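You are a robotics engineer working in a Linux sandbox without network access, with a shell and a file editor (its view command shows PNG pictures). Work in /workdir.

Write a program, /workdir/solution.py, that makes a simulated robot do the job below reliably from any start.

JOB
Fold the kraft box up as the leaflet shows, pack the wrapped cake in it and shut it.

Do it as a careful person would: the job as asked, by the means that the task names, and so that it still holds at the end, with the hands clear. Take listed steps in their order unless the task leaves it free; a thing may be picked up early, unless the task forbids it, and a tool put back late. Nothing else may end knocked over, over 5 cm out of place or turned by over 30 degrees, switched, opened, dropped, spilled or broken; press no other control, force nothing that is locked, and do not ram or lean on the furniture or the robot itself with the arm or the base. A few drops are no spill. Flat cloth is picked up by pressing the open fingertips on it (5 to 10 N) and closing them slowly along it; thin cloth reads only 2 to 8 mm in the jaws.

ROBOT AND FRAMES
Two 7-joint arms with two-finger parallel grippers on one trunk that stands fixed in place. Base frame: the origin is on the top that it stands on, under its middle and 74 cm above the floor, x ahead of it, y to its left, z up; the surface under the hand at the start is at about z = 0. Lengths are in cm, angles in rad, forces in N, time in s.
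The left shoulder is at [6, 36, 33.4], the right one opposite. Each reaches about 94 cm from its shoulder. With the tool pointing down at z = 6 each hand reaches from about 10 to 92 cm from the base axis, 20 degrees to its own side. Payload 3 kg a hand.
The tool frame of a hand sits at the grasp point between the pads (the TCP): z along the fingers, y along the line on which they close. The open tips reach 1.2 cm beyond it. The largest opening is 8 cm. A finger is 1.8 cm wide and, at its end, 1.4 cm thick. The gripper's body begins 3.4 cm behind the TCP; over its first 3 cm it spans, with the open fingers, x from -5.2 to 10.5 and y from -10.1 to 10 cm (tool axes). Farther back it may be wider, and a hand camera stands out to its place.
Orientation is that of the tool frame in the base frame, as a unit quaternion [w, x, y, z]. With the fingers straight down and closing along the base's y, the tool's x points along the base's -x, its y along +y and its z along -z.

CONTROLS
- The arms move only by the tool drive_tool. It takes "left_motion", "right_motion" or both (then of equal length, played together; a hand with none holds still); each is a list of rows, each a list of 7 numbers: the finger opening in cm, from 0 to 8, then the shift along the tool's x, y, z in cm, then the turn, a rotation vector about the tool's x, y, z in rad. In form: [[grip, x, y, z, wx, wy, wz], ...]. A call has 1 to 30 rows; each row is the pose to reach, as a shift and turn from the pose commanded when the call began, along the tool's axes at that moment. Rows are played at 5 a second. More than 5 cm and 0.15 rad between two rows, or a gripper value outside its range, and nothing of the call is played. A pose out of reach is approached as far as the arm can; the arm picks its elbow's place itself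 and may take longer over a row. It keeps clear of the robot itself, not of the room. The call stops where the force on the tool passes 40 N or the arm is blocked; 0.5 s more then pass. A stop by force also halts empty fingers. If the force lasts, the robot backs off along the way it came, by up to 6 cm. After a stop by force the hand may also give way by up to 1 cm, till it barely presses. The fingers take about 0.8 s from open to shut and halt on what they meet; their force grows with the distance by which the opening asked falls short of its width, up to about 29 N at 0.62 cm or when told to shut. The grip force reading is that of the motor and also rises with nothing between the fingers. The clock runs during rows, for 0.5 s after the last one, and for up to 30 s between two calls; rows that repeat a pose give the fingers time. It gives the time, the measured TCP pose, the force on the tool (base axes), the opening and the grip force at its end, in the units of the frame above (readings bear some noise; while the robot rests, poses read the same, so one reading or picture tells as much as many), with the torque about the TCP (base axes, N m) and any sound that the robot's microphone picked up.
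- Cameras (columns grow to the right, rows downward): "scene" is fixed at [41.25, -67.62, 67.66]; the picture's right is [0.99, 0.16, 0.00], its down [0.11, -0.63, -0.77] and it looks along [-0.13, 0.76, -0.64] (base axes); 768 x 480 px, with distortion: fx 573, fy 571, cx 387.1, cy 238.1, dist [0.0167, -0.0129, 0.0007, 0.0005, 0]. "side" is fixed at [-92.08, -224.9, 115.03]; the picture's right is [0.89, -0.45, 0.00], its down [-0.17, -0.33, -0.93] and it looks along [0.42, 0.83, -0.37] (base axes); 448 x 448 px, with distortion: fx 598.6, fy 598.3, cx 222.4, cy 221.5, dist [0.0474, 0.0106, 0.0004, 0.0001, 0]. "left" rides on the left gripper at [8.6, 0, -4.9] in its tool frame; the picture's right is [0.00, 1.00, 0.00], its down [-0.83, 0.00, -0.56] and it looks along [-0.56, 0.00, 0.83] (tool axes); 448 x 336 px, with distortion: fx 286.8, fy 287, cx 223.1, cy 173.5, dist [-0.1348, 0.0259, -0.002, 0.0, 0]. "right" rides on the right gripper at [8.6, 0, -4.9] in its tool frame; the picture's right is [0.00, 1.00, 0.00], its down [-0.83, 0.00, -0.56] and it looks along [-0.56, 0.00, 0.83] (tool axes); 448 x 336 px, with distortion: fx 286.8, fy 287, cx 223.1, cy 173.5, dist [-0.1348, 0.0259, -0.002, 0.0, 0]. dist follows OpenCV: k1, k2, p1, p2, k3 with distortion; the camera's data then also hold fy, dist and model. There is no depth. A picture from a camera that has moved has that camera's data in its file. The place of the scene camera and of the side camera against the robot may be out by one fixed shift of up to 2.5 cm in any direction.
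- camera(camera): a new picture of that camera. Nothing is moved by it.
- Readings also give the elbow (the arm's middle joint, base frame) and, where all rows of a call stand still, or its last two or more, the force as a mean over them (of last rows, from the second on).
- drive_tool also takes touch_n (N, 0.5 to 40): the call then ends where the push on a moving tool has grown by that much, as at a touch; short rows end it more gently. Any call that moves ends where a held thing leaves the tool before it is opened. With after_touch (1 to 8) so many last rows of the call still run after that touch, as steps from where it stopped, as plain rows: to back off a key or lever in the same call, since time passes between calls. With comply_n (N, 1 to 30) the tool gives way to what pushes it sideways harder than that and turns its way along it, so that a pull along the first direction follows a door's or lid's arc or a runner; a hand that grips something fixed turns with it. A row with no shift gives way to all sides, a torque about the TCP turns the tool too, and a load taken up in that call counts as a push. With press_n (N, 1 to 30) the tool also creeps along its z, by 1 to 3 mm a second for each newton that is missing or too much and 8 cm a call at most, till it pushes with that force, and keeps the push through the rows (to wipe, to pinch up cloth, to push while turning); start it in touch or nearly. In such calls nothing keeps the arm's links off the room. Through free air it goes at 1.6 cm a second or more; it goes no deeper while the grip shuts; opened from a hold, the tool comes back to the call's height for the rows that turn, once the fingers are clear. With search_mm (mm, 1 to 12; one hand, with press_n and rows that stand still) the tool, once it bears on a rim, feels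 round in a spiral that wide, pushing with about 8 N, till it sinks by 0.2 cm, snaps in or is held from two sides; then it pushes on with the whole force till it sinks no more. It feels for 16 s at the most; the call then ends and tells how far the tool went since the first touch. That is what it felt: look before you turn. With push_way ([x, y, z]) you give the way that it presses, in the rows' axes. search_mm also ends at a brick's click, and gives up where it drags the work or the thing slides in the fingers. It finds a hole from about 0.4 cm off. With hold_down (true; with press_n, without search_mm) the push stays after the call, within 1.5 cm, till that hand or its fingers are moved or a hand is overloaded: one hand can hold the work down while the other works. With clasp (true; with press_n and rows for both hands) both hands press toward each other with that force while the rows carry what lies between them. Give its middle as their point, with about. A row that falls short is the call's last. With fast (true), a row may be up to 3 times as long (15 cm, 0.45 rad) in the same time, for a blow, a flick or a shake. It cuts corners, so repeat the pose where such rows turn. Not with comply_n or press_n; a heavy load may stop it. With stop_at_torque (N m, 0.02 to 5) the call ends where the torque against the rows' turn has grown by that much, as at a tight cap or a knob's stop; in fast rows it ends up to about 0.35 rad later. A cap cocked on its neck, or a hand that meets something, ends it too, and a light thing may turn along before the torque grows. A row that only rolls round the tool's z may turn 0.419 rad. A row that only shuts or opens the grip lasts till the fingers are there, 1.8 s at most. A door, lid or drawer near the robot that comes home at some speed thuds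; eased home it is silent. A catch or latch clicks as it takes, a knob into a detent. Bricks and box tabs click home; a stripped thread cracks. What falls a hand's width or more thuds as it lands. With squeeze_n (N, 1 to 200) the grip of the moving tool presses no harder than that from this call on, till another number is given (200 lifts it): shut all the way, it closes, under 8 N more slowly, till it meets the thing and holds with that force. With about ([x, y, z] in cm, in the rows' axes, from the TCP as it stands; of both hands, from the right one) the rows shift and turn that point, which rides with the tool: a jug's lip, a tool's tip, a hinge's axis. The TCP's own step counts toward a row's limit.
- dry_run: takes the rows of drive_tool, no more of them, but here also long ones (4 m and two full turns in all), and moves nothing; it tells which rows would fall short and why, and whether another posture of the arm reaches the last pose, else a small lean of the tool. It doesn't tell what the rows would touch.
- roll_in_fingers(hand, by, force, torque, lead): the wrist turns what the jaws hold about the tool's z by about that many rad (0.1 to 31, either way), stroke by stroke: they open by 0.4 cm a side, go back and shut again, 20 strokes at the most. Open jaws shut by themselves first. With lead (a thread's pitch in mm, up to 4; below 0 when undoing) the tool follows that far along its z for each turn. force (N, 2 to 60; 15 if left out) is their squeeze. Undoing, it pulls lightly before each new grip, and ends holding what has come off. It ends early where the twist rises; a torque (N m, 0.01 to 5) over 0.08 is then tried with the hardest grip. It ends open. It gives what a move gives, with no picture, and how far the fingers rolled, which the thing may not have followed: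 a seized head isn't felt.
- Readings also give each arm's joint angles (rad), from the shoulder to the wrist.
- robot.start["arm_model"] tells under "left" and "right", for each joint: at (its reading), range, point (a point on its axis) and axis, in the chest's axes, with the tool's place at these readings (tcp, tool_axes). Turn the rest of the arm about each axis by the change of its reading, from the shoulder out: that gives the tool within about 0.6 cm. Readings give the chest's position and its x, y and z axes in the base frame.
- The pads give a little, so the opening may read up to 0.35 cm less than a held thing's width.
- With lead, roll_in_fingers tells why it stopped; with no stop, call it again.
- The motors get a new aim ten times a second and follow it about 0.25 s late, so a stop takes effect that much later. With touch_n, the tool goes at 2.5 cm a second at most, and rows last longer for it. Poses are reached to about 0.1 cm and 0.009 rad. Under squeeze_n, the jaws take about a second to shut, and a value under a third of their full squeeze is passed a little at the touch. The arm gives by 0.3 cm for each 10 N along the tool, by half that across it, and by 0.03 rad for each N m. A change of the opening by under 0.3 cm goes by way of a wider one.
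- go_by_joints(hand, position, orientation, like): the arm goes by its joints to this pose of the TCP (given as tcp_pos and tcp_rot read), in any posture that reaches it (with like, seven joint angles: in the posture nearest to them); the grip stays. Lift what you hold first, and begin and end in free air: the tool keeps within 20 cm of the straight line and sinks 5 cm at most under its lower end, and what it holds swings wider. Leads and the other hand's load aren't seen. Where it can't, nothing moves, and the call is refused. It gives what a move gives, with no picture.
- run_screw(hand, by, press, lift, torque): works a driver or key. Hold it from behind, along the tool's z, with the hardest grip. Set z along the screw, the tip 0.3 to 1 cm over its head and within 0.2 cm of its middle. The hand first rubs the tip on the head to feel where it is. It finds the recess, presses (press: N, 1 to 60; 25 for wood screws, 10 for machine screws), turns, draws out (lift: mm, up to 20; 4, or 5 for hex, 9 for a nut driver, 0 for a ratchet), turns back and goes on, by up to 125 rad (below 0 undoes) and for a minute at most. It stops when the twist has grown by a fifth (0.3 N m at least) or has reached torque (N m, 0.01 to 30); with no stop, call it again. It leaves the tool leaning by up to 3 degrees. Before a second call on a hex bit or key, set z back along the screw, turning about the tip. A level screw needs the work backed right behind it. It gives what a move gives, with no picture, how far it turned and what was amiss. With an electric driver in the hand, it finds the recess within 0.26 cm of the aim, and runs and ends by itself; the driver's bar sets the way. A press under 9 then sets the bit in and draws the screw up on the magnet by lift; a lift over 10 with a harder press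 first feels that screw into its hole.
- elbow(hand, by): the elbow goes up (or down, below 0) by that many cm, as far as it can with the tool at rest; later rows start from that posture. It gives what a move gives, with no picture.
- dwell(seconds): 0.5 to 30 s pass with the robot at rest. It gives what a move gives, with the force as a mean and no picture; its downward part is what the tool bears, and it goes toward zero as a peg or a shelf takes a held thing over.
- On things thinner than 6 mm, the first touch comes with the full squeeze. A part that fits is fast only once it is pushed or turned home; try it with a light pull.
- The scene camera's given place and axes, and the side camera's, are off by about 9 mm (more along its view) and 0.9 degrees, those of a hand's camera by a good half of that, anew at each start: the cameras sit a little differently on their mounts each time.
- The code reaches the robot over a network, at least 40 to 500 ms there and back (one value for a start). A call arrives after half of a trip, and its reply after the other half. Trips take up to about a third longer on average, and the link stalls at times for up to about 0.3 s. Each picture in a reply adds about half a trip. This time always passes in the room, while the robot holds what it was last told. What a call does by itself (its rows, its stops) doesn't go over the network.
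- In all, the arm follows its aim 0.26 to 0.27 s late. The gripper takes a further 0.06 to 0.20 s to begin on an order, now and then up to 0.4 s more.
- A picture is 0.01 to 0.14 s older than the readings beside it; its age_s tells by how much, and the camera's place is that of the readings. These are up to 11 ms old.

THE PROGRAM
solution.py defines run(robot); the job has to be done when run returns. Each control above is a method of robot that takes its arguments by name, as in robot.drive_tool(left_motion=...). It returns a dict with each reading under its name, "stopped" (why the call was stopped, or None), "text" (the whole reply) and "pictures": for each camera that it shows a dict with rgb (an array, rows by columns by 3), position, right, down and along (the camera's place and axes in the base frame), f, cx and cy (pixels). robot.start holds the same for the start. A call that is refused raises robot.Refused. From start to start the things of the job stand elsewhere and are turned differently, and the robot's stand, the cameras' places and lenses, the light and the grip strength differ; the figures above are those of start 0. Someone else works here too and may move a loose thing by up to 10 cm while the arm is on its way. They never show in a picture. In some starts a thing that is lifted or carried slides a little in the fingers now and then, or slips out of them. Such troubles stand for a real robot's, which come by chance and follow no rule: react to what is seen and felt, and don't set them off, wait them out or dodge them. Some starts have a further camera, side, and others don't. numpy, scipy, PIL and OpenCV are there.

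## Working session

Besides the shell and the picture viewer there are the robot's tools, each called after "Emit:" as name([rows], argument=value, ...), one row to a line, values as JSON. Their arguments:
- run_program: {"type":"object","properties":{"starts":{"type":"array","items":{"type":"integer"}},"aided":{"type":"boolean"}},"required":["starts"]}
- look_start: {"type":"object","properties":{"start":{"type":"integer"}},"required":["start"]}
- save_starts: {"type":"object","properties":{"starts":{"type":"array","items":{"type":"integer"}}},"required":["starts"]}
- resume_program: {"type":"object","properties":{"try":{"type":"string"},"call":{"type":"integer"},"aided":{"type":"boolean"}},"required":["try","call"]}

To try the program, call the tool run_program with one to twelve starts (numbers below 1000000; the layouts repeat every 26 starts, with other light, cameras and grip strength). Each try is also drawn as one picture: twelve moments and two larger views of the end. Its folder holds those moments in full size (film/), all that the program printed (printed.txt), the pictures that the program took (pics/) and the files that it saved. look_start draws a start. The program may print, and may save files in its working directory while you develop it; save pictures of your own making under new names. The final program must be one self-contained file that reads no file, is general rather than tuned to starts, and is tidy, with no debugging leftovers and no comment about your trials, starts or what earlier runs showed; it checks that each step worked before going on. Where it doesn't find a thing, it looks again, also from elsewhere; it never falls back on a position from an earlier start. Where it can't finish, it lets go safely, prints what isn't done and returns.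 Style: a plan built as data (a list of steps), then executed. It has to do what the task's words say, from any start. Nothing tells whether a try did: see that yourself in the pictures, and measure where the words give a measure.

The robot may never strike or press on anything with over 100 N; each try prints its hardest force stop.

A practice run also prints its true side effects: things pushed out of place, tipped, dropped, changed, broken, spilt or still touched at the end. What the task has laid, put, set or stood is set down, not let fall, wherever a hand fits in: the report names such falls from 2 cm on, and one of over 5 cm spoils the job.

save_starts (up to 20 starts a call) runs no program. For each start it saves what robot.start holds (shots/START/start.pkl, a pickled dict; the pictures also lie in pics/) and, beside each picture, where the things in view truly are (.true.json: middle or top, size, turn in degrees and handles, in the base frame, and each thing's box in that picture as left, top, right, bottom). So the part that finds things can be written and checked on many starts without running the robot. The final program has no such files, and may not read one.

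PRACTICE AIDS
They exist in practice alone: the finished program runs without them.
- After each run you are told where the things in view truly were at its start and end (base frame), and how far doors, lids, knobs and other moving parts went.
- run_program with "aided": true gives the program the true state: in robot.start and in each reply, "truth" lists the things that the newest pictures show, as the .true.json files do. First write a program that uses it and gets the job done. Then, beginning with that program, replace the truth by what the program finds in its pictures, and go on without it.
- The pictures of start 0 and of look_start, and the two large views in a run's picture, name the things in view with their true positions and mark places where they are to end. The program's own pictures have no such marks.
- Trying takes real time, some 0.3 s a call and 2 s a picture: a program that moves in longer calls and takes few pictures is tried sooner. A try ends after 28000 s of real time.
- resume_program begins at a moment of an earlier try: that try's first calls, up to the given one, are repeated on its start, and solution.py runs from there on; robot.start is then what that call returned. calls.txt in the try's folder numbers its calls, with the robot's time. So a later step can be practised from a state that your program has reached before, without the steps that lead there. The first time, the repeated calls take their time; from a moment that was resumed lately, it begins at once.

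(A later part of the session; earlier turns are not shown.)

```bash
cd /workdir && cat src/d_plan.py
```

```text
# ---------------------------------------------------------------- where and how to work

AMPLE, SCANT = 2.2, -0.5
SHELF_DEPTH, SHELF_HEIGHT = 24, 74
NUDGES = np.array([(0, 0, 0), (0, -1.3, 0), (0.7, -0.5, 0.02), (-0.7, -0.5, -0.02), (0, 0.5, 0)])
NO_CARD = cKDTree(-99 * UP[None])


def park_way(hand):
    return vec(32, 48 * SIDE[hand], 36), tool(-UP, -EU), 8


def grasps_in(state):
    """The ways to hold the box: by an upright flap that a hand can get at, else by pressing on it."""
    found = []
    for flap, ways in PINCHES.items():
        if state.get(flap, 0) > 35:
            points = card_points(state)
            found += [(flap, *way) for way in ways if hand_gap(pinch_path(state, (flap, *way))[0], points) > 0]
    return found or PRESSES


def can_slide(state, grasp):
    """The loaded box is too heavy to be led by its lid."""
    return grasp[0] == 'front' or 'cake' not in state


def key_frames(moves, first):
    """The pairs of hand poses that a fold passes through, the most different first; a parked hand is left out."""
    now, frames = dict(first), []
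    for _, paths, _ in moves:
        for ways in zip(*paths.values()):
            now.update(zip(paths, ways))
            frames.append(dict(now))
    marks = np.array([[np.r_[f[r][0], 12 * f[r][1].ravel()] if r in f else np.full(12, 99.0) for r in ('work', 'hold')]
                      for f in frames])
    chosen, far = [], norm(marks - marks[0], axis=-1).max(-1) % 200 + 1e3
    while far.max() > 2.5:
        chosen.append(far.argmax())
        far = np.minimum(far, norm(marks - marks[chosen[-1]], axis=-1).max(-1))
    return [frames[i] for i in chosen]


class Room:
    """What stands about on the table, and how much room that leaves to the card and the arms (cm)."""

    def __init__(self, low=(-44, -66), high=(58, 66), edges=None, things=()):
        """low, high: the walls; edges: the table's along x, once it has been seen; things: name -> (place, size)."""
        self.low, self.high, self.edges, self.things = vec(*low), vec(*high), edges, dict(things)
        self.parked = {h: posture(h, *park_way(h)[:2])[2] for h in SIDE}

    def without_cake(self):
        return Room(self.low, self.high, self.edges, {k: v for k, v in self.things.items() if k != 'cake'})

    def things_gap(self, P):
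        """Distance of points to the walls, a shelf along them and the things; an unseen table may bear tall things anywhere."""
        x, y = (np.minimum(P[..., i] - self.low[i], self.high[i] - P[..., i]) for i in (0, 1))
        d = np.minimum(np.minimum(x, y), np.maximum(x - SHELF_DEPTH, SHELF_HEIGHT - P[..., 2]))
        for name, (place, size) in self.things.items():
            d = np.minimum(d, block_gap(P, place, size, sloped=name == 'leaflet'))
        return d if self.edges else np.minimum(d, P[..., 2] - LEAFLET[2])

    def on_table(self, places, points):
        x = placed(places, points)[..., 0]
        return np.minimum(x.min(-1) - self.edges[0], self.edges[1] - x.max(-1))

    def card_room(self, places, points):
        room = np.empty(len(places))
        for i in range(0, len(places), 2000):
            P = placed(places[i:i + 2000], points)
            room[i:i + 2000] = np.minimum(self.things_gap(P).min(-1), body_gap(P[:, points[:, 2] > 0.5]).min(-1, initial=99) + 0.5)
        return 0.6 + 0.8 * room

    def clearance(self, hand, S):
        """Distance of an arm's spheres to the robot's body and the things."""
        return (np.minimum(body_gap(S, SIDE[hand]), self.things_gap(S)) - RADII)[..., :-2].min(-1)

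    def arm_room(self, hand, p, R):
        q, spare, S = posture(hand, p, R)
        return np.minimum(spare, self.clearance(hand, S)), S, q

    def frame_room(self, places, ways):
        """Room for hands whose waypoints are given in the box frame; a hand without one is parked."""
        room, spheres = np.full(len(places), np.inf), dict(self.parked)
        for hand, (p, R, _) in ways.items():
            mine, spheres[hand], _ = self.arm_room(hand, *posed(places, p, R))
            room = np.minimum(room, mine)
        live = room > -1
        left, right = (S[live] if S.ndim == 3 else S for S in spheres.values())
        room[live] = np.minimum(room[live], arm_gap(left, right, RADII + SWAY))
        return room

    def entry_room(self, places, state, hand, grasp):
        """Room for a hand on its way into a grasp."""
        first = press_way(*grasp) if grasp in PRESSES else pinch_path(state, grasp)[0]
        return np.minimum(*(self.arm_room(hand, *posed(places, *way[:2]))[0] for way in (first, backed(first, 7))))

    def exit_room(self, places, state):
        """Room for the best of the grasps by which the box could be moved on."""
        return np.max([np.minimum(self.frame_room(places, {hand: grasp_way(state, grasp)}),
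                                  self.entry_room(places, state, hand, grasp))
                       for hand, grasp in product(SIDE, grasps_in(state)) if can_slide(state, grasp)], 0)

    def fold_room(self, places, room, job, worker, state, least=SCANT):
        """Room for a fold at each place; room is what the card alone has there."""
        hands = {'work': worker, 'hold': OTHER[worker]}
        room = np.minimum.reduce([room, self.on_table(places, job['ground']),
                                  *(-self.on_table(places, point[None]) for point in job['void'])])
        for frame in key_frames(job['moves'], {'hold': grasp_way(state, job['grasp'])} if job['grasp'] else {}):
            live = np.flatnonzero(room > least)
            if len(live):
                ways = {hands[role]: way for role, way in frame.items()}
                room[live] = np.minimum(room[live], self.frame_room(places[live], ways))
        return room

    def rehearse(self, places, job, worker, state):
        """Room for a fold at each place, in the postures that the arms come into as they follow their tools."""
        hands, room = {'work': worker, 'hold': OTHER[worker]}, np.full(len(places), np.inf)
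        at, q, spheres = {}, {}, dict(self.parked)
        first = [move('enter', hold=grasp_way(state, job['grasp']))] if job['grasp'] else []
        for kind, paths, _ in first + job['moves']:
            for ways in zip(*paths.values()):
                for hand, way in zip(map(hands.get, paths), ways):
                    if kind in ('enter', 'travel'):
                        q[hand] = posture(hand, *posed(places, *way[:2]))[0]
                    else:
                        for p, R, _ in between(at[hand], way, strides(at[hand], way, 4, 0.2)):
                            q[hand] = follow(hand, q[hand], *posed(places, p, R))
                    at[hand], spheres[hand] = way, forward(hand, q[hand])[2]
                    room = np.minimum.reduce([room, spare_reach(q[hand]), self.clearance(hand, spheres[hand])])
                room = np.minimum(room, arm_gap(*spheres.values(), RADII + SWAY))
        return room

    def steady_room(self, places, job, worker, state):
        """The rehearsed room at each place; less where a small error in the place would cost much of it."""
        near = places[:, None] + NUDGES @ np.swapaxes(yawed(places[:, 2]), 1, 2)
        room = self.rehearse(near.reshape(-1, 3), job, worker, state).reshape(len(places), -1)
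        return (room + 1.4 * NUDGES.any(1)).min(1)

    def cake_access(self, places, points):
        """Room that the card leaves to a hand that is to pick the cake up."""
        if 'cake' not in self.things:
            return np.inf
        return 0.4 * (norm((placed(places, points) - self.things['cake'][0])[..., :2], axis=-1).min(-1) - 9)


def shortfall(room):
    return np.maximum(AMPLE - room, 0) ** 2


class Routes:
    """The cheapest ways to slide the card from its place to any other, with changes of grasp."""

    def __init__(self, room, place, state, held, shunned=()):
        """held: the present grasp; shunned: grasps and folds that have failed."""
        self.room, self.state, self.shunned, self.flat = room, state, shunned, grasps_in(state) == PRESSES
        self.points = card_points(state)
        self.grasps = list(product(SIDE, grasps_in(state)))
        self.least = min(0.3, self.card_room(place[None])[0] - 0.7)
        steps = np.arange(-4, 41, 2.0) + place[0] % 2, np.arange(-31, 31, 2.0) + (place[1] + 1) % 2
        grid = np.stack(np.meshgrid(*steps, place[2] + rad(np.arange(0, 10 if self.flat else 360, 10)), indexing='ij'), -1)
        self.places = grid.reshape(-1, 3)
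        self.start = np.argmin(norm(self.places - place, axis=1))
        self.places[self.start] = place
        n, card = len(self.places), self.card_room(self.places)
        live = np.flatnonzero(card > self.least)
        index = np.arange(n).reshape(grid.shape[:3])
        a = np.r_[index[1:].ravel(), index[:, 1:].ravel(), index.ravel()]
        b = np.r_[index[:-1].ravel(), index[:, :-1].ravel(), np.roll(index, 1, 2).ravel()]
        rows, columns, costs = [], [], []
        for k, grasp in enumerate(self.grasps, 1):
            arm = np.full(n, -np.inf)
            arm[live] = self.grasp_room(self.places[live], grasp)
            good, cost = arm > 0.3, 0.2 + 0.1 * shortfall(np.maximum(np.minimum(arm, card), -5))
            link, takes = good[a] & good[b] & can_slide(state, grasp[1]), np.flatnonzero(good)
            takes = takes[room.entry_room(self.places[takes], state, *grasp) > 0]
            rows += [k * n + a[link], takes]
            columns += [k * n + b[link], k * n + takes]
            costs += [(cost[a] + cost[b])[link] / 2, 3 + 5 * cost[takes] + 15 * shunned.count(grasp)]
        first = self.start + (n * self.layer(held) if held in self.grasps else 0)
        graph = sparse.csr_matrix((np.hstack([9, *costs]), (np.hstack([first, *rows]), np.hstack([self.start, *columns]))),
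                                  shape=(n * (len(self.grasps) + 1),) * 2)
        cost, self.before = dijkstra(graph, False, first, return_predecessors=True)
        self.cost = cost.reshape(-1, n)

    def card_room(self, places):
        ground = np.pad(rect(-3, 3, -3, 9 if self.flat else 3), ((0, 0), (0, 1)))
        return np.minimum(self.room.card_room(places, self.points), self.room.on_table(places, ground))

    def grasp_room(self, places, grasp):
        way = grasp_way(self.state, grasp[1])
        room = self.room.frame_room(places, {grasp[0]: way})
        return np.minimum(room, self.room.on_table(places, way[0][None]) - 4) if self.flat else room

    def layer(self, grasp):
        return 1 + self.grasps.index(grasp) if grasp else 0

    def legs(self, goal, grasp):
        """The way to a place as a list of (grasp, places), with needless corners cut."""
        n, nodes = len(self.places), [self.layer(grasp) * len(self.places) + goal]
        while self.before[nodes[-1]] >= 0:
            nodes.append(self.before[nodes[-1]])
        return [(self.grasps[k - 1], self.straightened(self.grasps[k - 1], self.places[[i % n for i in run]]))
                for k, run in groupby(nodes[::-1], lambda i: i // n) if k]

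    def straightened(self, grasp, places):
        def room(P):
            return np.minimum(self.card_room(P), self.grasp_room(P, grasp))

        places[:, 2] = np.unwrap(places[:, 2])
        had, path, i = np.minimum(room(places), AMPLE), [places[:1]], 0
        while i < len(places) - 1:
            for j in range(len(places) - 1, i, -1):
                line = np.linspace(places[i], places[j], 2 + int(norm((places[j] - places[i]) * [1, 1, 16]) / 1.5))[1:]
                if j == i + 1 or room(line).min() > had[i:j + 1].min() - 0.2:
                    break
            path.append(line)
            i = j
        return np.concatenate(path)


def choose(routes, jobs, reluctance=1, favoured=SIDE):
    """The variant of a fold, the working hand and the place that leave most room for least sliding about."""
    def price(live, spare):
        return np.where(spare > SCANT, effort[live] + 6 * shortfall(spare), np.inf)

    best, room, cards = (np.inf,), routes.room, {}
    reached = np.flatnonzero(np.isfinite(routes.cost).any(0))
    places = routes.places[reached]
    for job, worker in product(jobs, SIDE):
        key, grasp = repr(job['states']), (OTHER[worker], job['grasp']) if job['grasp'] else None
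        if grasp and grasp not in routes.grasps:
            continue
        if key not in cards:
            cards[key] = room.card_room(places, card_points(*job['states']))
            if 'cake' in job['after'] or routes.flat:
                cards[key] = np.minimum(cards[key], room.exit_room(places, {**routes.state, **job['after']}) - 1)
            if 'cake' in job['after']:
                cards[key] = np.minimum(cards[key], room.cake_access(places, routes.points))
        effort = reluctance * (routes.cost[routes.layer(grasp), reached] + 60 * (worker not in favoured))
        effort += 15 * routes.shunned.count((worker, job['choice']))
        live = np.flatnonzero(price(..., cards[key]) < best[0])
        if not len(live):
            continue
        spare = room.fold_room(places[live], cards[key][live], job, worker, routes.state)
        cost = price(live, spare)
        few = np.argsort(cost)[:min(60, (cost < best[0]).sum())]
        if len(few):
            live, spare = live[few], np.minimum(spare[few], room.steady_room(places[live[few]], job, worker, routes.state))
            cost = price(live, spare)
            if cost.min() < best[0]:
                best = cost.min(), job, worker, grasp, reached[live[cost.argmin()]], spare[cost.argmin()]
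    if len(best) == 1:
        raise Failed('there is no place with room for it')
    _, job, worker, grasp, goal, spare = best
    return job, worker, routes.legs(goal, grasp), spare


def detours(hand, ends, count, random):
    """Postures to pass through between two others: drawn back or up from either, and high over the way between."""
    share = np.r_[np.arange(count) % 2, random.random(count)][:, None]
    p, R, _ = forward(hand, ends[0] + share * (ends[1] - ends[0]))
    up = random.random((count, 1))
    p[:count] += random.uniform(2, 15, (count, 1)) * (up * UP - (1 - up) * R[:count, :, 2]) + random.normal(0, 1.5, (count, 3))
    p[count:] += random.normal(0, 10, (count, 3)) + 10 * UP
    R[count::2] = yawed(random.uniform(-np.pi, np.pi, len(R[count::2]))) @ tool(-UP, EU)
    q = np.r_[posture(hand, p, R)[0], ends[np.arange(count) % 2] + random.normal(0, 0.25, (count, 7))]
    return q[spare_reach(q) > 0]


def clear_way(hand, ends, gaps, random, direct=True):
    """Postures from one end to the other, joined by straight runs in joint space that keep clear of everything.

    gaps(q) gives the arm's distance to each kind of obstacle; close to an end it may be as small as it is there."""
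    def free(q):
        far = norm((q[:, None] - ends) * ARM_LEVER, axis=-1, keepdims=True)
        return (gaps(q) > np.minimum(want, (had - 0.2 + slope * far).min(1))).all(-1)

    had = gaps(ends)
    for want, slope, count in ((4, 0.2, 20), (2.5, 0.15, 30), (2, 0.1, 50), (1.2, 0.05, 80), (0.6, 0.02, 120)):
        stops = detours(hand, ends, count, random)
        nodes, checked = np.r_[ends, stops[free(stops)]], set()
        lengths = norm((nodes[:, None] - nodes) * ARM_LEVER, axis=-1) + 20
        lengths[0, 1] = lengths[1, 0] = lengths[0, 1] * direct
        for _ in range(5 * count):
            before, path = dijkstra(lengths, indices=1, return_predecessors=True)[1], [0]
            while before[path[-1]] >= 0:
                path.append(before[path[-1]])
            if len(path) == 1:
                break
            for i, j in zip(path, path[1:]):
                if (i, j) not in checked and not free(np.linspace(nodes[i], nodes[j], int(lengths[i, j] / 2))).all():
                    lengths[i, j] = lengths[j, i] = 0
                    break
                checked.add((i, j))
            else:
                return nodes[path]
    raise Blocked('there is no clear way for an arm')


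def doorstep(hand, q, gaps):
    """A posture with more room about it than q, from which the tool can be driven straight to where it is at q."""
    p, R, _ = forward(hand, q[None])
    ways = unit(np.array([way for way in product((-1, 0, 1), repeat=3) if any(way)]))
    Q, free, least, best = np.tile(q, (len(ways), 1)), True, np.minimum(gaps(q[None]), 2) - 0.2, (-np.inf, q)
    for distance in range(2, 13, 2):
        Q = follow(hand, Q, p + distance * ways, R)
        room, miss = gaps(Q), norm(forward(hand, Q)[0] - p - distance * ways, axis=1)
        free &= (room > least).all(1) & (spare_reach(Q) > 0) & (miss < 0.2)
        worth = np.where(free, np.minimum(room.min(1), 5) - 0.1 * distance, -np.inf)
        if worth.max() > best[0]:
            best = worth.max(), Q[worth.argmax()]
    return best[1]


def hops(hand, a, b):
    """Postures that cut a run in joint space into hops that take the tool little off the straight line."""
    p = forward(hand, np.linspace(a, b, 9))[0]
    if norm(p - np.linspace(p[0], p[-1], 9), axis=1).max() < 12 and p[:, 2].min() > p[[0, -1], 2].min() - 3.5:
        return [b]
    return hops(hand, a, (a + b) / 2) + hops(hand, (a + b) / 2, b)


def headroom(card, places):
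    """How far the card keeps off the space above the cake and the fingers beside it, at each of the cake's places."""
    return cKDTree(card.data[:, :2]).query(placed(places, ring(6, 6.3, 0))[..., :2])[0].min(-1) - 1.5


def cake_room(room, card, hand, places, grip):
    """Room for a hand that has a grip on the cake, at each of the cake's places."""
    way = cake_grip(*grip)
    spare = np.minimum(*(room.frame_room(places, {hand: w}) for w in (way, backed(way, 5))))
    body = way[0] + HAND[2:, :3] @ way[1].T
    near = (card.query(placed(places, body))[0] - HAND[2:, 3]).min(-1)
    return np.minimum(spare, np.minimum(near, (body[:, 2] - HAND[2:, 3]).min() + 0.5))


def best_grip(room, card, place, hands, slanted):
    """The grip that picks the cake up with most room; a slanted one will do only to shift it."""
    grips = product((0, 2, -2, 3.5, -3.5), BOTH, range(-36, 37, 9), (0, 20, -20)) if slanted else product([0], BOTH, [0], [0])
    options = []
    for hand, grip in product(hands, list(grips)):
        spare = cake_room(room, card, hand, place[None], grip)[0]
        options.append((6 * shortfall(spare) + grip[0] ** 2 / 3 + abs(grip[2]) / 20 + abs(grip[3]) / 8, spare, hand, grip))
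    return min(options)[1:]


def resting_place(room, card, place, first, grip, second):
    """A free place on the way to the box where one hand can set the cake down from a slanted grip and a hand can take it upright."""
    steps = np.arange(-30, 61, 2.5), np.arange(-80, 81, 2.5), place[2] + rad(np.arange(-180, 180, 20))
    places = np.stack(np.meshgrid(*steps), -1).reshape(-1, 3)
    rim = np.pad(around(rect(-4.2, 4.2, -6.3, 6.3), 4.2), ((0, 0), (0, 1)), constant_values=1)
    places = places[room.on_table(places, rim) > 2]
    P = placed(places, rim)
    free = np.minimum(np.minimum(room.things_gap(P), body_gap(P) - 2).min(-1), headroom(card, places))
    places, free = places[free > 1], free[free > 1]
    upright = np.maximum(*(cake_room(room, card, second, places, (0, flip)) for flip in BOTH))
    spare = np.minimum.reduce([free, upright - 1, cake_room(room, card, first, places, grip)])
    if spare.max(initial=-1) < 0:
        raise Failed('there is no free place to take a new grip on the cake')
    way = norm((places - place) * [1, 1, 8], axis=1) + 0.6 * card.query(places * [1, 1, 0])[0] + 150 * (places[:, 0] < 4)
    return places[np.argmin(6 * shortfall(spare) + 0.1 * way)]
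```

```bash
cd /workdir && cat src/e_rig.py; sed -n 1,330p src/g_run.py
```

```text
# ---------------------------------------------------------------- driving the robot

class Rig:
    """The robot's controls, with absolute waypoints in the base frame."""

    def __init__(self, robot):
        self.robot, self.last, self.clicks = robot, robot.start, 0
        self.aim = {hand: self.measured(hand) for hand in SIDE}

    def call(self, control, **arguments):
        try:
            reply = getattr(self.robot, control)(**arguments)
        except self.robot.Refused as refusal:
            DEBUG.log('   refused', control, str(refusal)[:200])
            raise Refused(str(refusal)) from None
        if 'left_tcp_pos' in reply:
            self.last = reply
        self.clicks += str(reply.get('heard', '')).count('click')
        DEBUG.reply(reply)
        return reply

    def reading(self, hand, name):
        return np.array(self.last[f'{hand}_{name}'], float)

    def measured(self, hand):
        R = Rotation.from_quat(np.roll(self.reading(hand, 'tcp_rot'), -1)).as_matrix()
        return self.reading(hand, 'tcp_pos'), R, float(np.clip(self.reading(hand, 'gripper_width'), 0, 8))

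    def spheres(self, hand):
        return forward(hand, self.reading(hand, 'joint angles')[None])[2][0]

    def resync(self, hand):
        """Count further moves from where the hand really is."""
        self.aim[hand] = *self.measured(hand)[:2], self.aim[hand][2]

    def play(self, paths, step=4.0, **options):
        """Move hands through waypoints; tells whether they came to the end."""
        rows, at = {hand: [] for hand in paths}, {hand: self.aim[hand] for hand in paths}
        for ways in zip(*paths.values()):
            count = max(strides(at[hand], way, step) for hand, way in zip(paths, ways))
            for hand, way in zip(paths, ways):
                rows[hand] += between(at[hand], way, count)
                at[hand] = way
        done = 0
        while done < len(rows[hand]):
            motions, part = {}, {hand: rows[hand][done:done + 30] for hand in paths}
            for hand in paths:
                p0, R0, _ = self.aim[hand]
                motions[hand + '_motion'] = [np.r_[np.clip(g, 0, 8), R0.T @ (p - p0), rotvec(R0.T @ R)].tolist()
                                             for p, R, g in part[hand]]
            reply = self.call('drive_tool', **motions, **options)
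            self.aim.update({hand: part[hand][-1] for hand in paths})
            DEBUG.motion(self, motions, options)
            miss = max(norm(self.measured(hand)[0] - self.aim[hand][0]) for hand in paths)
            if not reply['stopped'] and ('out of reach' not in reply['text'] or miss < 0.3):
                done += 30
                continue
            for hand in paths:
                self.resync(hand)
            slipped = re.search(r'row (\d+).*left the tool', reply['stopped'] or '')
            if not slipped:
                return False
            rest = {hand: rows[hand][done + int(slipped[1]) - 1:] for hand in paths}
            return self.play(rest, step, **options)
        return True

    def go(self, paths, **options):
        if not self.play(paths, **options):
            raise Failed('a hand was stopped on its way')

    def settle(self, hand, way):
        """Reach a waypoint in free air as exactly as the readings allow."""
        for _ in range(3):
            self.resync(hand)
            self.go({hand: [way, way]})
            miss = abs(self.measured(hand)[0] - way[0])
            if miss.max() < 0.05 and miss[2] < 0.025:
                break
        self.resync(hand)

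    def jump(self, hand, q):
        """Go to a posture by the joints."""
        p, R, _ = forward(hand, q[None])
        reply = self.call('go_by_joints', hand=hand, position=p[0].tolist(), like=q.tolist(),
                          orientation=np.roll(Rotation.from_matrix(R[0]).as_quat(), 1).tolist())
        self.resync(hand)
        if reply['stopped']:
            raise Failed('an arm was stopped on its way')

    def mend_posture(self, hand):
        """Bring the elbow back to where the plans take it to be, in steps that leave the tool in its place."""
        p, R, _ = self.aim[hand]
        (goal, spare, spheres), q = posture(hand, p, R), self.reading(hand, 'joint angles')
        bow = norm(forward(hand, np.array([q + goal]) / 2)[0] - p)
        if spare > 0 and bow < 5 and norm(spheres - self.spheres(hand), axis=1).max() > 2:
            DEBUG.log('   mend %.1f bow %.1f' % (norm(spheres - self.spheres(hand), axis=1).max(), bow), (goal - q).round(2))
            with suppress(Refused):
                for stop in follow(hand, np.linspace(q, goal, 2 + int(np.sqrt(bow / 0.35)))[1:], p, R):
                    self.jump(hand, stop)


# ---------------------------------------------------------------- doing the job

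class Job:
    """The state of the work: the room, the box's place and creases, and what the hands hold."""

    def __init__(self, robot):
        self.rig, self.cameras = Rig(robot), {hand: Camera() for hand in SIDE}
        self.room, self.state = Room(), {}
        self.place = self.anchor = None  # where the box was seen, and where the hand that holds it takes it to be
        self.cake = None  # where the cake was seen
        self.held = self.carrying = None  # (hand, grasp) on the box, and (hand, grip) on the cake
        self.attempt, self.mishaps, self.shunned = None, (), []  # what is being tried, how it may end, what has failed
        self.random = np.random.default_rng(0)

    def world(self, way, place=None):
        return *posed(self.place if place is None else place, *way[:2]), way[2]

    def bound(self, state):
        """The creases that the hand on the box sets."""
        return while_held(state, self.held[1][0]) if self.held and self.held[1] not in PRESSES else {}

    def angles(self, changes=()):
        state = {**self.state, **dict(changes)}
        return {**state, **self.bound(state)}

    def card(self, *changes):
        """Points on the card as it is, and as it may be."""
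        points = card_points(self.state, *map(self.angles, [{}, *changes]))
        return NO_CARD if self.place is None else cKDTree(placed(self.place, points))

    def arms(self):
        return {hand: self.rig.spheres(hand) for hand in SIDE}

    def free_hands(self):
        return [hand for hand in SIDE if hand != (self.held or self.carrying or [None])[0]]

    def check_grip(self, hand, what, least=0.08):
        if self.rig.measured(hand)[2] < least:
            raise Failed(f'{what} is not between the fingers')

    # ---- free moves

    def gaps(self, hand, card, q):
        """For rows of joint angles: an arm's distance to the robot, the things, the card, the table and the other arm,
        and how far the cake is from being tipped."""
        (p, R, S), radii = forward(hand, q), RADII.copy()
        if loaded := bool(self.carrying) and self.carrying[0] == hand:
            ends, radii[:2] = [(4.5 * s, 0, CAKE_GRIP - 2.5) for s in BOTH], 3.2
        else:
            ends, radii[:2] = [(0, s * (self.rig.aim[hand][2] / 2 + 0.7), -0.6) for s in BOTH], 1.9
        S[:, :2] = p[:, None] + np.array(ends) @ np.swapaxes(R, 1, 2)
        kinds = body_gap(S, SIDE[hand]), self.room.things_gap(S), card.query(S)[0] - 0.5, S[..., 2]
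        other, level = arm_gap(S, self.rig.spheres(OTHER[hand])) - 1, 12 - 30 * loaded * (1 + R[:, 2, 2])
        return np.stack([*((d - radii)[:, :-2].min(-1) for d in kinds), other, level], -1)

    def travel(self, hand, way):
        """Bring a free hand to a waypoint in the base frame, clear of everything; into a tight place it goes in a straight line."""
        gaps, goal = partial(self.gaps, hand, self.card()), posture(hand, *way[:2])[0]
        for n in range(4):
            tight = n % 2 or gaps(goal[None])[0, 0] < 2
            ends = np.array([self.rig.reading(hand, 'joint angles'), doorstep(hand, goal, gaps) if tight else goal])
            stops = clear_way(hand, ends, gaps, self.random, direct=n < 2)
            DEBUG.log('   travel', hand, len(stops) - 2, gaps(ends).round(1).tolist(), 'tight' * bool(tight))
            with suppress(Refused):
                for q in [q for a, b in zip(stops, stops[1:]) for q in hops(hand, a, b)]:
                    self.rig.jump(hand, q)
                if tight or abs(self.rig.aim[hand][2] - way[2]) > 0.01:
                    self.rig.go({hand: [way]}, step=2)
                return
        raise Blocked('the robot refuses the way for an arm')

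    def park(self, *hands):
        for hand in sorted(hands, key=lambda hand: -self.rig.aim[hand][0][2]):
            way = park_way(hand)
            if norm(self.rig.measured(hand)[0] - way[0]) > 1:
                self.travel(hand, (*way[:2], self.rig.aim[hand][2]))

    # ---- looking

    def snap(self, hand):
        picture = self.rig.call('camera', camera=hand)['pictures'][hand]
        DEBUG.view(self, hand, picture)
        fingers = [finger_spheres(*self.rig.measured(h)) for h in SIDE]
        return View(self.cameras[hand], picture, np.concatenate([blockers(self.arms(), hand), *fingers]))

    def look(self, hands, points, distances=(28, 36), earlier=()):
        """Take a picture from where a hand sees most of the points, from a new side and without a long way."""
        arms, card, options = self.arms(), self.card(), []
        p, R = map(np.array, zip(*viewpoints(points.mean(0), distances)))
        for hand in hands:
            room, S, q = self.room.arm_room(hand, p, R)
            beside = arm_gap(S, arms[OTHER[hand]], RADII + SWAY) - 4 * bool(self.held)
            room = np.minimum.reduce([room, beside, (card.query(S)[0] - RADII).min(-1) - 1])
            way = norm(q - self.rig.reading(hand, 'joint angles'), axis=1)
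            for i in np.flatnonzero(room > 2):
                seen = in_sight(p[i], R[i], points, blockers({**arms, hand: S[i]}, hand)).mean()
                novel = min([norm(rotvec(view.axes.T @ R[i] @ LENS)) for view in earlier], default=0)
                far = norm(p[i] - points.mean(0))
                options.append((seen - 0.03 * way[i] - 0.004 * far + 0.25 * min(novel, 1.6) - 0.5 * (p[i, 0] < 6), hand, i))
        for _, hand, i in sorted(options, reverse=True)[:12:4]:
            with suppress(Blocked):
                self.travel(hand, (p[i], R[i], 8))
                return self.snap(hand)
        if max(distances) < 70:
            return self.look(hands, points, [distance + 14 for distance in distances], earlier)
        raise Blocked('there is no free place to look from')

    def leave_start(self):
        """Lift the hands over anything that may stand on the table, and draw them in."""
        S = np.concatenate(list(self.arms().values()))[:, :2]
        self.room = Room(np.minimum(self.room.low, S.min(0) - 6), np.maximum(self.room.high, S.max(0) + 6))
        self.rig.go({hand: [(vec(*p[:2], max(p[2], 32)), R, 8)] for hand, (p, R, _) in self.rig.aim.items()})
        for hand in sorted(SIDE, key=lambda hand: norm(self.rig.aim[hand][0] - park_way(hand)[0])):
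            self.park(hand)
        self.room = Room()

    def survey(self):
        """Look over the whole table, and find the blank, the things and the walls."""
        self.leave_start()
        patch = np.array([(x, y, 0) for x in range(-20, 21, 8) for y in range(-20, 21, 8)])
        strip = np.array([(x, y, 0) for x in range(0, 25, 2) for y in range(-64, 65, 2)])
        seen = {}
        for _ in range(3):
            DEBUG.tag = 'survey'
            for hand, s in SIDE.items():
                for centre in ((50, 14 * s, 6), (14, 62 * s, 0), (18, 14 * s, 0), (-22, 14 * s, 6)):
                    seen[centre] = self.look([hand], patch + centre, (34, 42, 52, 65), [seen[centre]] if centre in seen else [])
                self.park(hand)
                self.cameras[hand].learn_table([view for view in seen.values() if view.camera is self.cameras[hand]], strip)
            views = list(seen.values())
            place, sure = search(views, card_pattern({}), vec(12, 0, 0), (24, 36, np.pi), (3, 3, rad(12)))
            blank = placed(place, card_pattern({})[0])
            if sure > 0.45 and (room := map_room(views, blank)):
                self.room, self.place = room, place
                self.calibrate()
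                self.room = map_room(views, blank) or room
                self.cake = self.room.things['cake'][0]
                DEBUG.room(self)
                return
        raise Failed('the blank, the tray and the leaflet were not all found')

    def calibrate(self):
        """Look at the blank from three sides with each hand, to learn how the cameras sit."""
        DEBUG.tag = 'calib'
        for _ in range(3):
            views = []
            for hand in SIDE:
                for n, distances in enumerate(((34, 42), (28, 36), (22, 28))):
                    views.append(self.look([hand], placed(self.place, card_points({})), distances, views[len(views) - n:]))
                self.park(hand)
            place = search(views[3:], card_pattern({}), self.place, (14, 14, 0.7), (2, 2, rad(8)))[0]
            self.place, agreement = calibrate(views, list(self.cameras.values()), place)
            DEBUG.judge(self, 'calib', dict(agreement=agreement))
            if agreement > 0.8:
                return
        raise Failed('the blank was not seen clearly')

    def find_box(self, outcomes=({},), hands=None, trust=0.04):
        """Look at the box until its model fits, and give that of the outcomes which it shows; the first is expected."""
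        def nearest(found):
            return np.argmin([sum(abs(a - angles.get(name, 0)) for name, a in found['angles'].items()) for angles in rivals])

        DEBUG.tag = 'find'
        rivals = [self.angles(outcome) for outcome in outcomes]
        points, views = placed(self.place, card_points(*rivals)), []
        for distances, lead in (((28, 36, 48), 0.1), ((28, 36, 48), 0.06), ((42, 52), 0), ((45, 55, 65), 0)):
            views = [*views[-1:], self.look(hands or self.free_hands(), points, distances, views)]
            fits = [fit_box(views, self.place, angles) for angles in rivals]
            if max(found['agreement'] for found in fits) < 0.8:
                fits += [fit_box(views, search(views, card_pattern(angles), self.place, (14, 14, 0.7), (2, 2, rad(8)))[0], angles)
                         for angles in rivals]
            for found in fits[::len(rivals)]:
                found['score'] += trust
            best = max(fits, key=lambda found: found['score'])
            DEBUG.fits(self, fits, best)
            clear = all(found['score'] <= best['score'] - lead for found in fits if nearest(found) != nearest(best))
            if clear and best['agreement'] > 0.65 and best['spread'] < 0.6:
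                self.state.update(outcome := outcomes[nearest(best)])
                self.adopt(best)
                return outcome
        raise Failed('the box was not seen clearly')

    def adopt(self, found):
        """Take over the place of a fit, and the angles of the free flaps that are yet to be grasped."""
        self.place = found['place']
        for name, angle in self.state.items():
            if name in ('front', 'back', 'lid', 'tuck') and name not in self.bound(self.state):
                self.state[name] = round(found['angles'][name])
            elif name[0] in ('front ear', 'back ear') and angle < 65:
                self.state[name] = min(round(found['angles'][name]), 64)
        DEBUG.judge(self, DEBUG.tag, found)

    def approach(self, hand, way):
        """Bring a hand to a waypoint in the box frame, and make sure that the box is still where it was seen."""
        self.travel(hand, self.world(way))
        DEBUG.tag = 'glance'
        before, found = self.place, fit_box([self.snap(hand)], self.place, self.angles(), (0.5, 0.5, 0.02))
        DEBUG.fits(self, [found], found)
        if found['agreement'] > 0.7:
            return self.adopt(found)
        self.find_box(hands=[hand])
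        if apart(self.place, before) > 2:
            raise Failed('the box has been moved')
        self.travel(hand, self.world(way))

    def in_box(self, place):
        return block_gap(place * [1, 1, 0], self.place, 2 * vec(HALF_U, HALF_V, 1)) < 0

    def floor(self, place):
        """The height of what the cake would stand on at a place."""
        return CARD if self.in_box(place) else TRAY_FLOOR * (block_gap(place * [1, 1, 0], *self.room.things['tray']) < 0)

    def note_cake(self, place):
        self.cake, self.room = place, self.room.without_cake()
        if not self.in_box(place):
            self.room.things['cake'] = place, CAKE + self.floor(place) * UP

    def spot_cake(self, view, near):
        """Note where a picture shows the tray, and the cake near a place; tells whether it shows the cake."""
        tray = find_tray([view], self.room.things['tray'][0], (15, 15), 0.6)
        if tray is not None:
            self.room.things['tray'] = tray, TRAY
        guesses = near, self.room.things['tray'][0], search([view], CAKE_PATTERN, near, (24, 24, np.pi / 2), (1.5, 1.5, rad(15)))[0]
        agreement, place = max((fit_cake([view], guess, self.floor(guess)) for guess in guesses), key=lambda found: found[0])
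        DEBUG.cake(place, agreement)
        if agreement > 0.55 and 'cake' not in self.state:
            self.note_cake(place)
        return agreement > 0.55

    def find_cake(self):
        """Look for the cake where it was last, in the box, on the way between and on its tray."""
        DEBUG.tag = 'cake'
        places = self.cake, self.place + np.pi / 2 * UP, (self.cake + self.place) / 2, self.room.things['tray'][0]
        for distances, place in product(((26, 34, 45), (36, 45), (55, 65)), places):
            with suppress(Blocked):
                if self.spot_cake(self.look(self.free_hands(), placed(place, ring(8, 11, 3)), distances), place):
                    return
        raise Failed('the cake was not found')

    def tray_moved(self, places):
        """Look at the tray if a shift of it could get in the way of work at the places."""
        DEBUG.tag = 'tray'
        before = self.room.things['tray'][0]
        if block_gap(placed(places, card_points(self.state)), before, TRAY).min() < 18:
            with suppress(Blocked):
                self.spot_cake(self.look(self.free_hands(), placed(before, ring(12, 15, 0)), (36, 50, 65)), before)
        return norm((self.room.things['tray'][0] - before)[:2]) > 2

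    # ---- holding and sliding the box

    def press(self, hand, way, force, stay=True):
        self.rig.go({hand: [shifted(way, 0.7 * UP)]})
        self.rig.resync(hand)
        self.rig.play({hand: [shifted(way, -0.4 * UP)]}, step=0.2, touch_n=4)
        self.bear(hand, force, stay, 1)

    def bear(self, hand, force, stay=True, rows=8):
        down = (self.rig.aim[hand][1].T @ -UP).tolist()
        self.rig.play({hand: [self.rig.aim[hand]] * rows}, press_n=force, push_way=down, hold_down=stay)
        self.rig.resync(hand)

    def take(self, hand, grasp):
        """Press on the flat blank, or pinch a flap: softly at first, then set it upright and squeeze."""
        self.attempt = hand, grasp
        wide = 0 if grasp in PRESSES else 3 if grasp[0] == 'front' and 'cake' in self.state else 5
        first = press_way(*grasp) if grasp in PRESSES else pinch_path(self.state, grasp)[0]
        self.approach(hand, backed(first, 7, wide))
        self.held, self.anchor = (hand, grasp), self.place
        if grasp in PRESSES:
            return self.press(hand, self.world(first), 7, stay=False)
        first, *path = map(self.world, pinch_path(self.state, grasp))
        self.rig.go({hand: [shifted(first, 0, wide)]}, touch_n=12)
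        self.rig.go({hand: [first]}, squeeze_n=4)
        DEBUG.state(self, 'take1', hand)
        self.check_grip(hand, 'the flap')
        self.rig.go({hand: path}, step=1)
        self.rig.settle(hand, path[-1])
        self.rig.go({hand: path[-1:]}, squeeze_n=200)
        DEBUG.state(self, 'take3', hand)
        self.check_grip(hand, 'the flap')

    def release(self):
        """Lean a pinched flap back to where it rests, and draw the hand off."""
        if self.held:
            (hand, grasp), self.held = self.held, None
            if grasp not in PRESSES:
                path = [self.world(way, self.anchor) for way in pinch_path(self.state, grasp)[:0:-1]]
                self.rig.go({hand: path + [shifted(path[-1], 0, 2 if 'cake' in self.state else 4)] * 3}, squeeze_n=200)
            self.rig.go({hand: [backed(self.rig.aim[hand], 7)]})

    def slide(self, hand, grasp, places):
        """Take the box if it is not held like that yet, and lead it through the places."""
        if self.held and self.held != (hand, grasp):
            self.release()
            self.find_box()
            if apart(self.place, places[0]) > 4:
                return False
        if not self.held or len(places) > 1:
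            self.park(OTHER[hand])
        if not self.held:
            self.take(hand, grasp)
        way = grasp_way(self.state, grasp)
        if grasp in PRESSES and len(places) > 1:
            way = shifted(way, (self.rig.aim[hand][0][2] - way[0][2]) * UP)
            path = [self.world(way, self.anchor + 1.15 * (place - places[0])) for place in places[1:]]
            self.place = places[-1]
            self.rig.go({hand: path}, step=0.8, press_n=7, push_way=(path[0][1].T @ -UP).tolist())
            self.rig.resync(hand)
            self.release()
            return False
        for k in range(1, len(places), 8):
            self.rig.go({hand: [self.world(way, place) for place in places[k:k + 8]]})
            self.check_grip(hand, 'the flap')
            self.place = self.anchor = places[k:k + 8][-1]
            self.rig.mend_posture(hand)
        DEBUG.state(self, 'slid')
        return True

    def arrange(self, build, choices, favoured=SIDE):
        """Slide the box to where a variant of a fold can be done, and take the hold that it needs."""
        for n in range(9):
            routes = Routes(self.room, self.place, self.state, self.held, self.shunned)
            job, worker, legs, spare = choose(routes, variants(build, self.state, *choices), 1 + n * n / 2, favoured)
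            DEBUG.log('==', worker, job['choice'], 'spare %.1f' % spare, [(g, (p[-1] * [1, 1, 57.3]).round()) for g, p in legs])
            if n == 0 and self.tray_moved(np.concatenate([self.place[None], *(places for _, places in legs)])):
                continue
            hold = (OTHER[worker], job['grasp']) if job['grasp'] else None
            legs = [(grasp, places) for grasp, places in legs if len(places) > 1]
```

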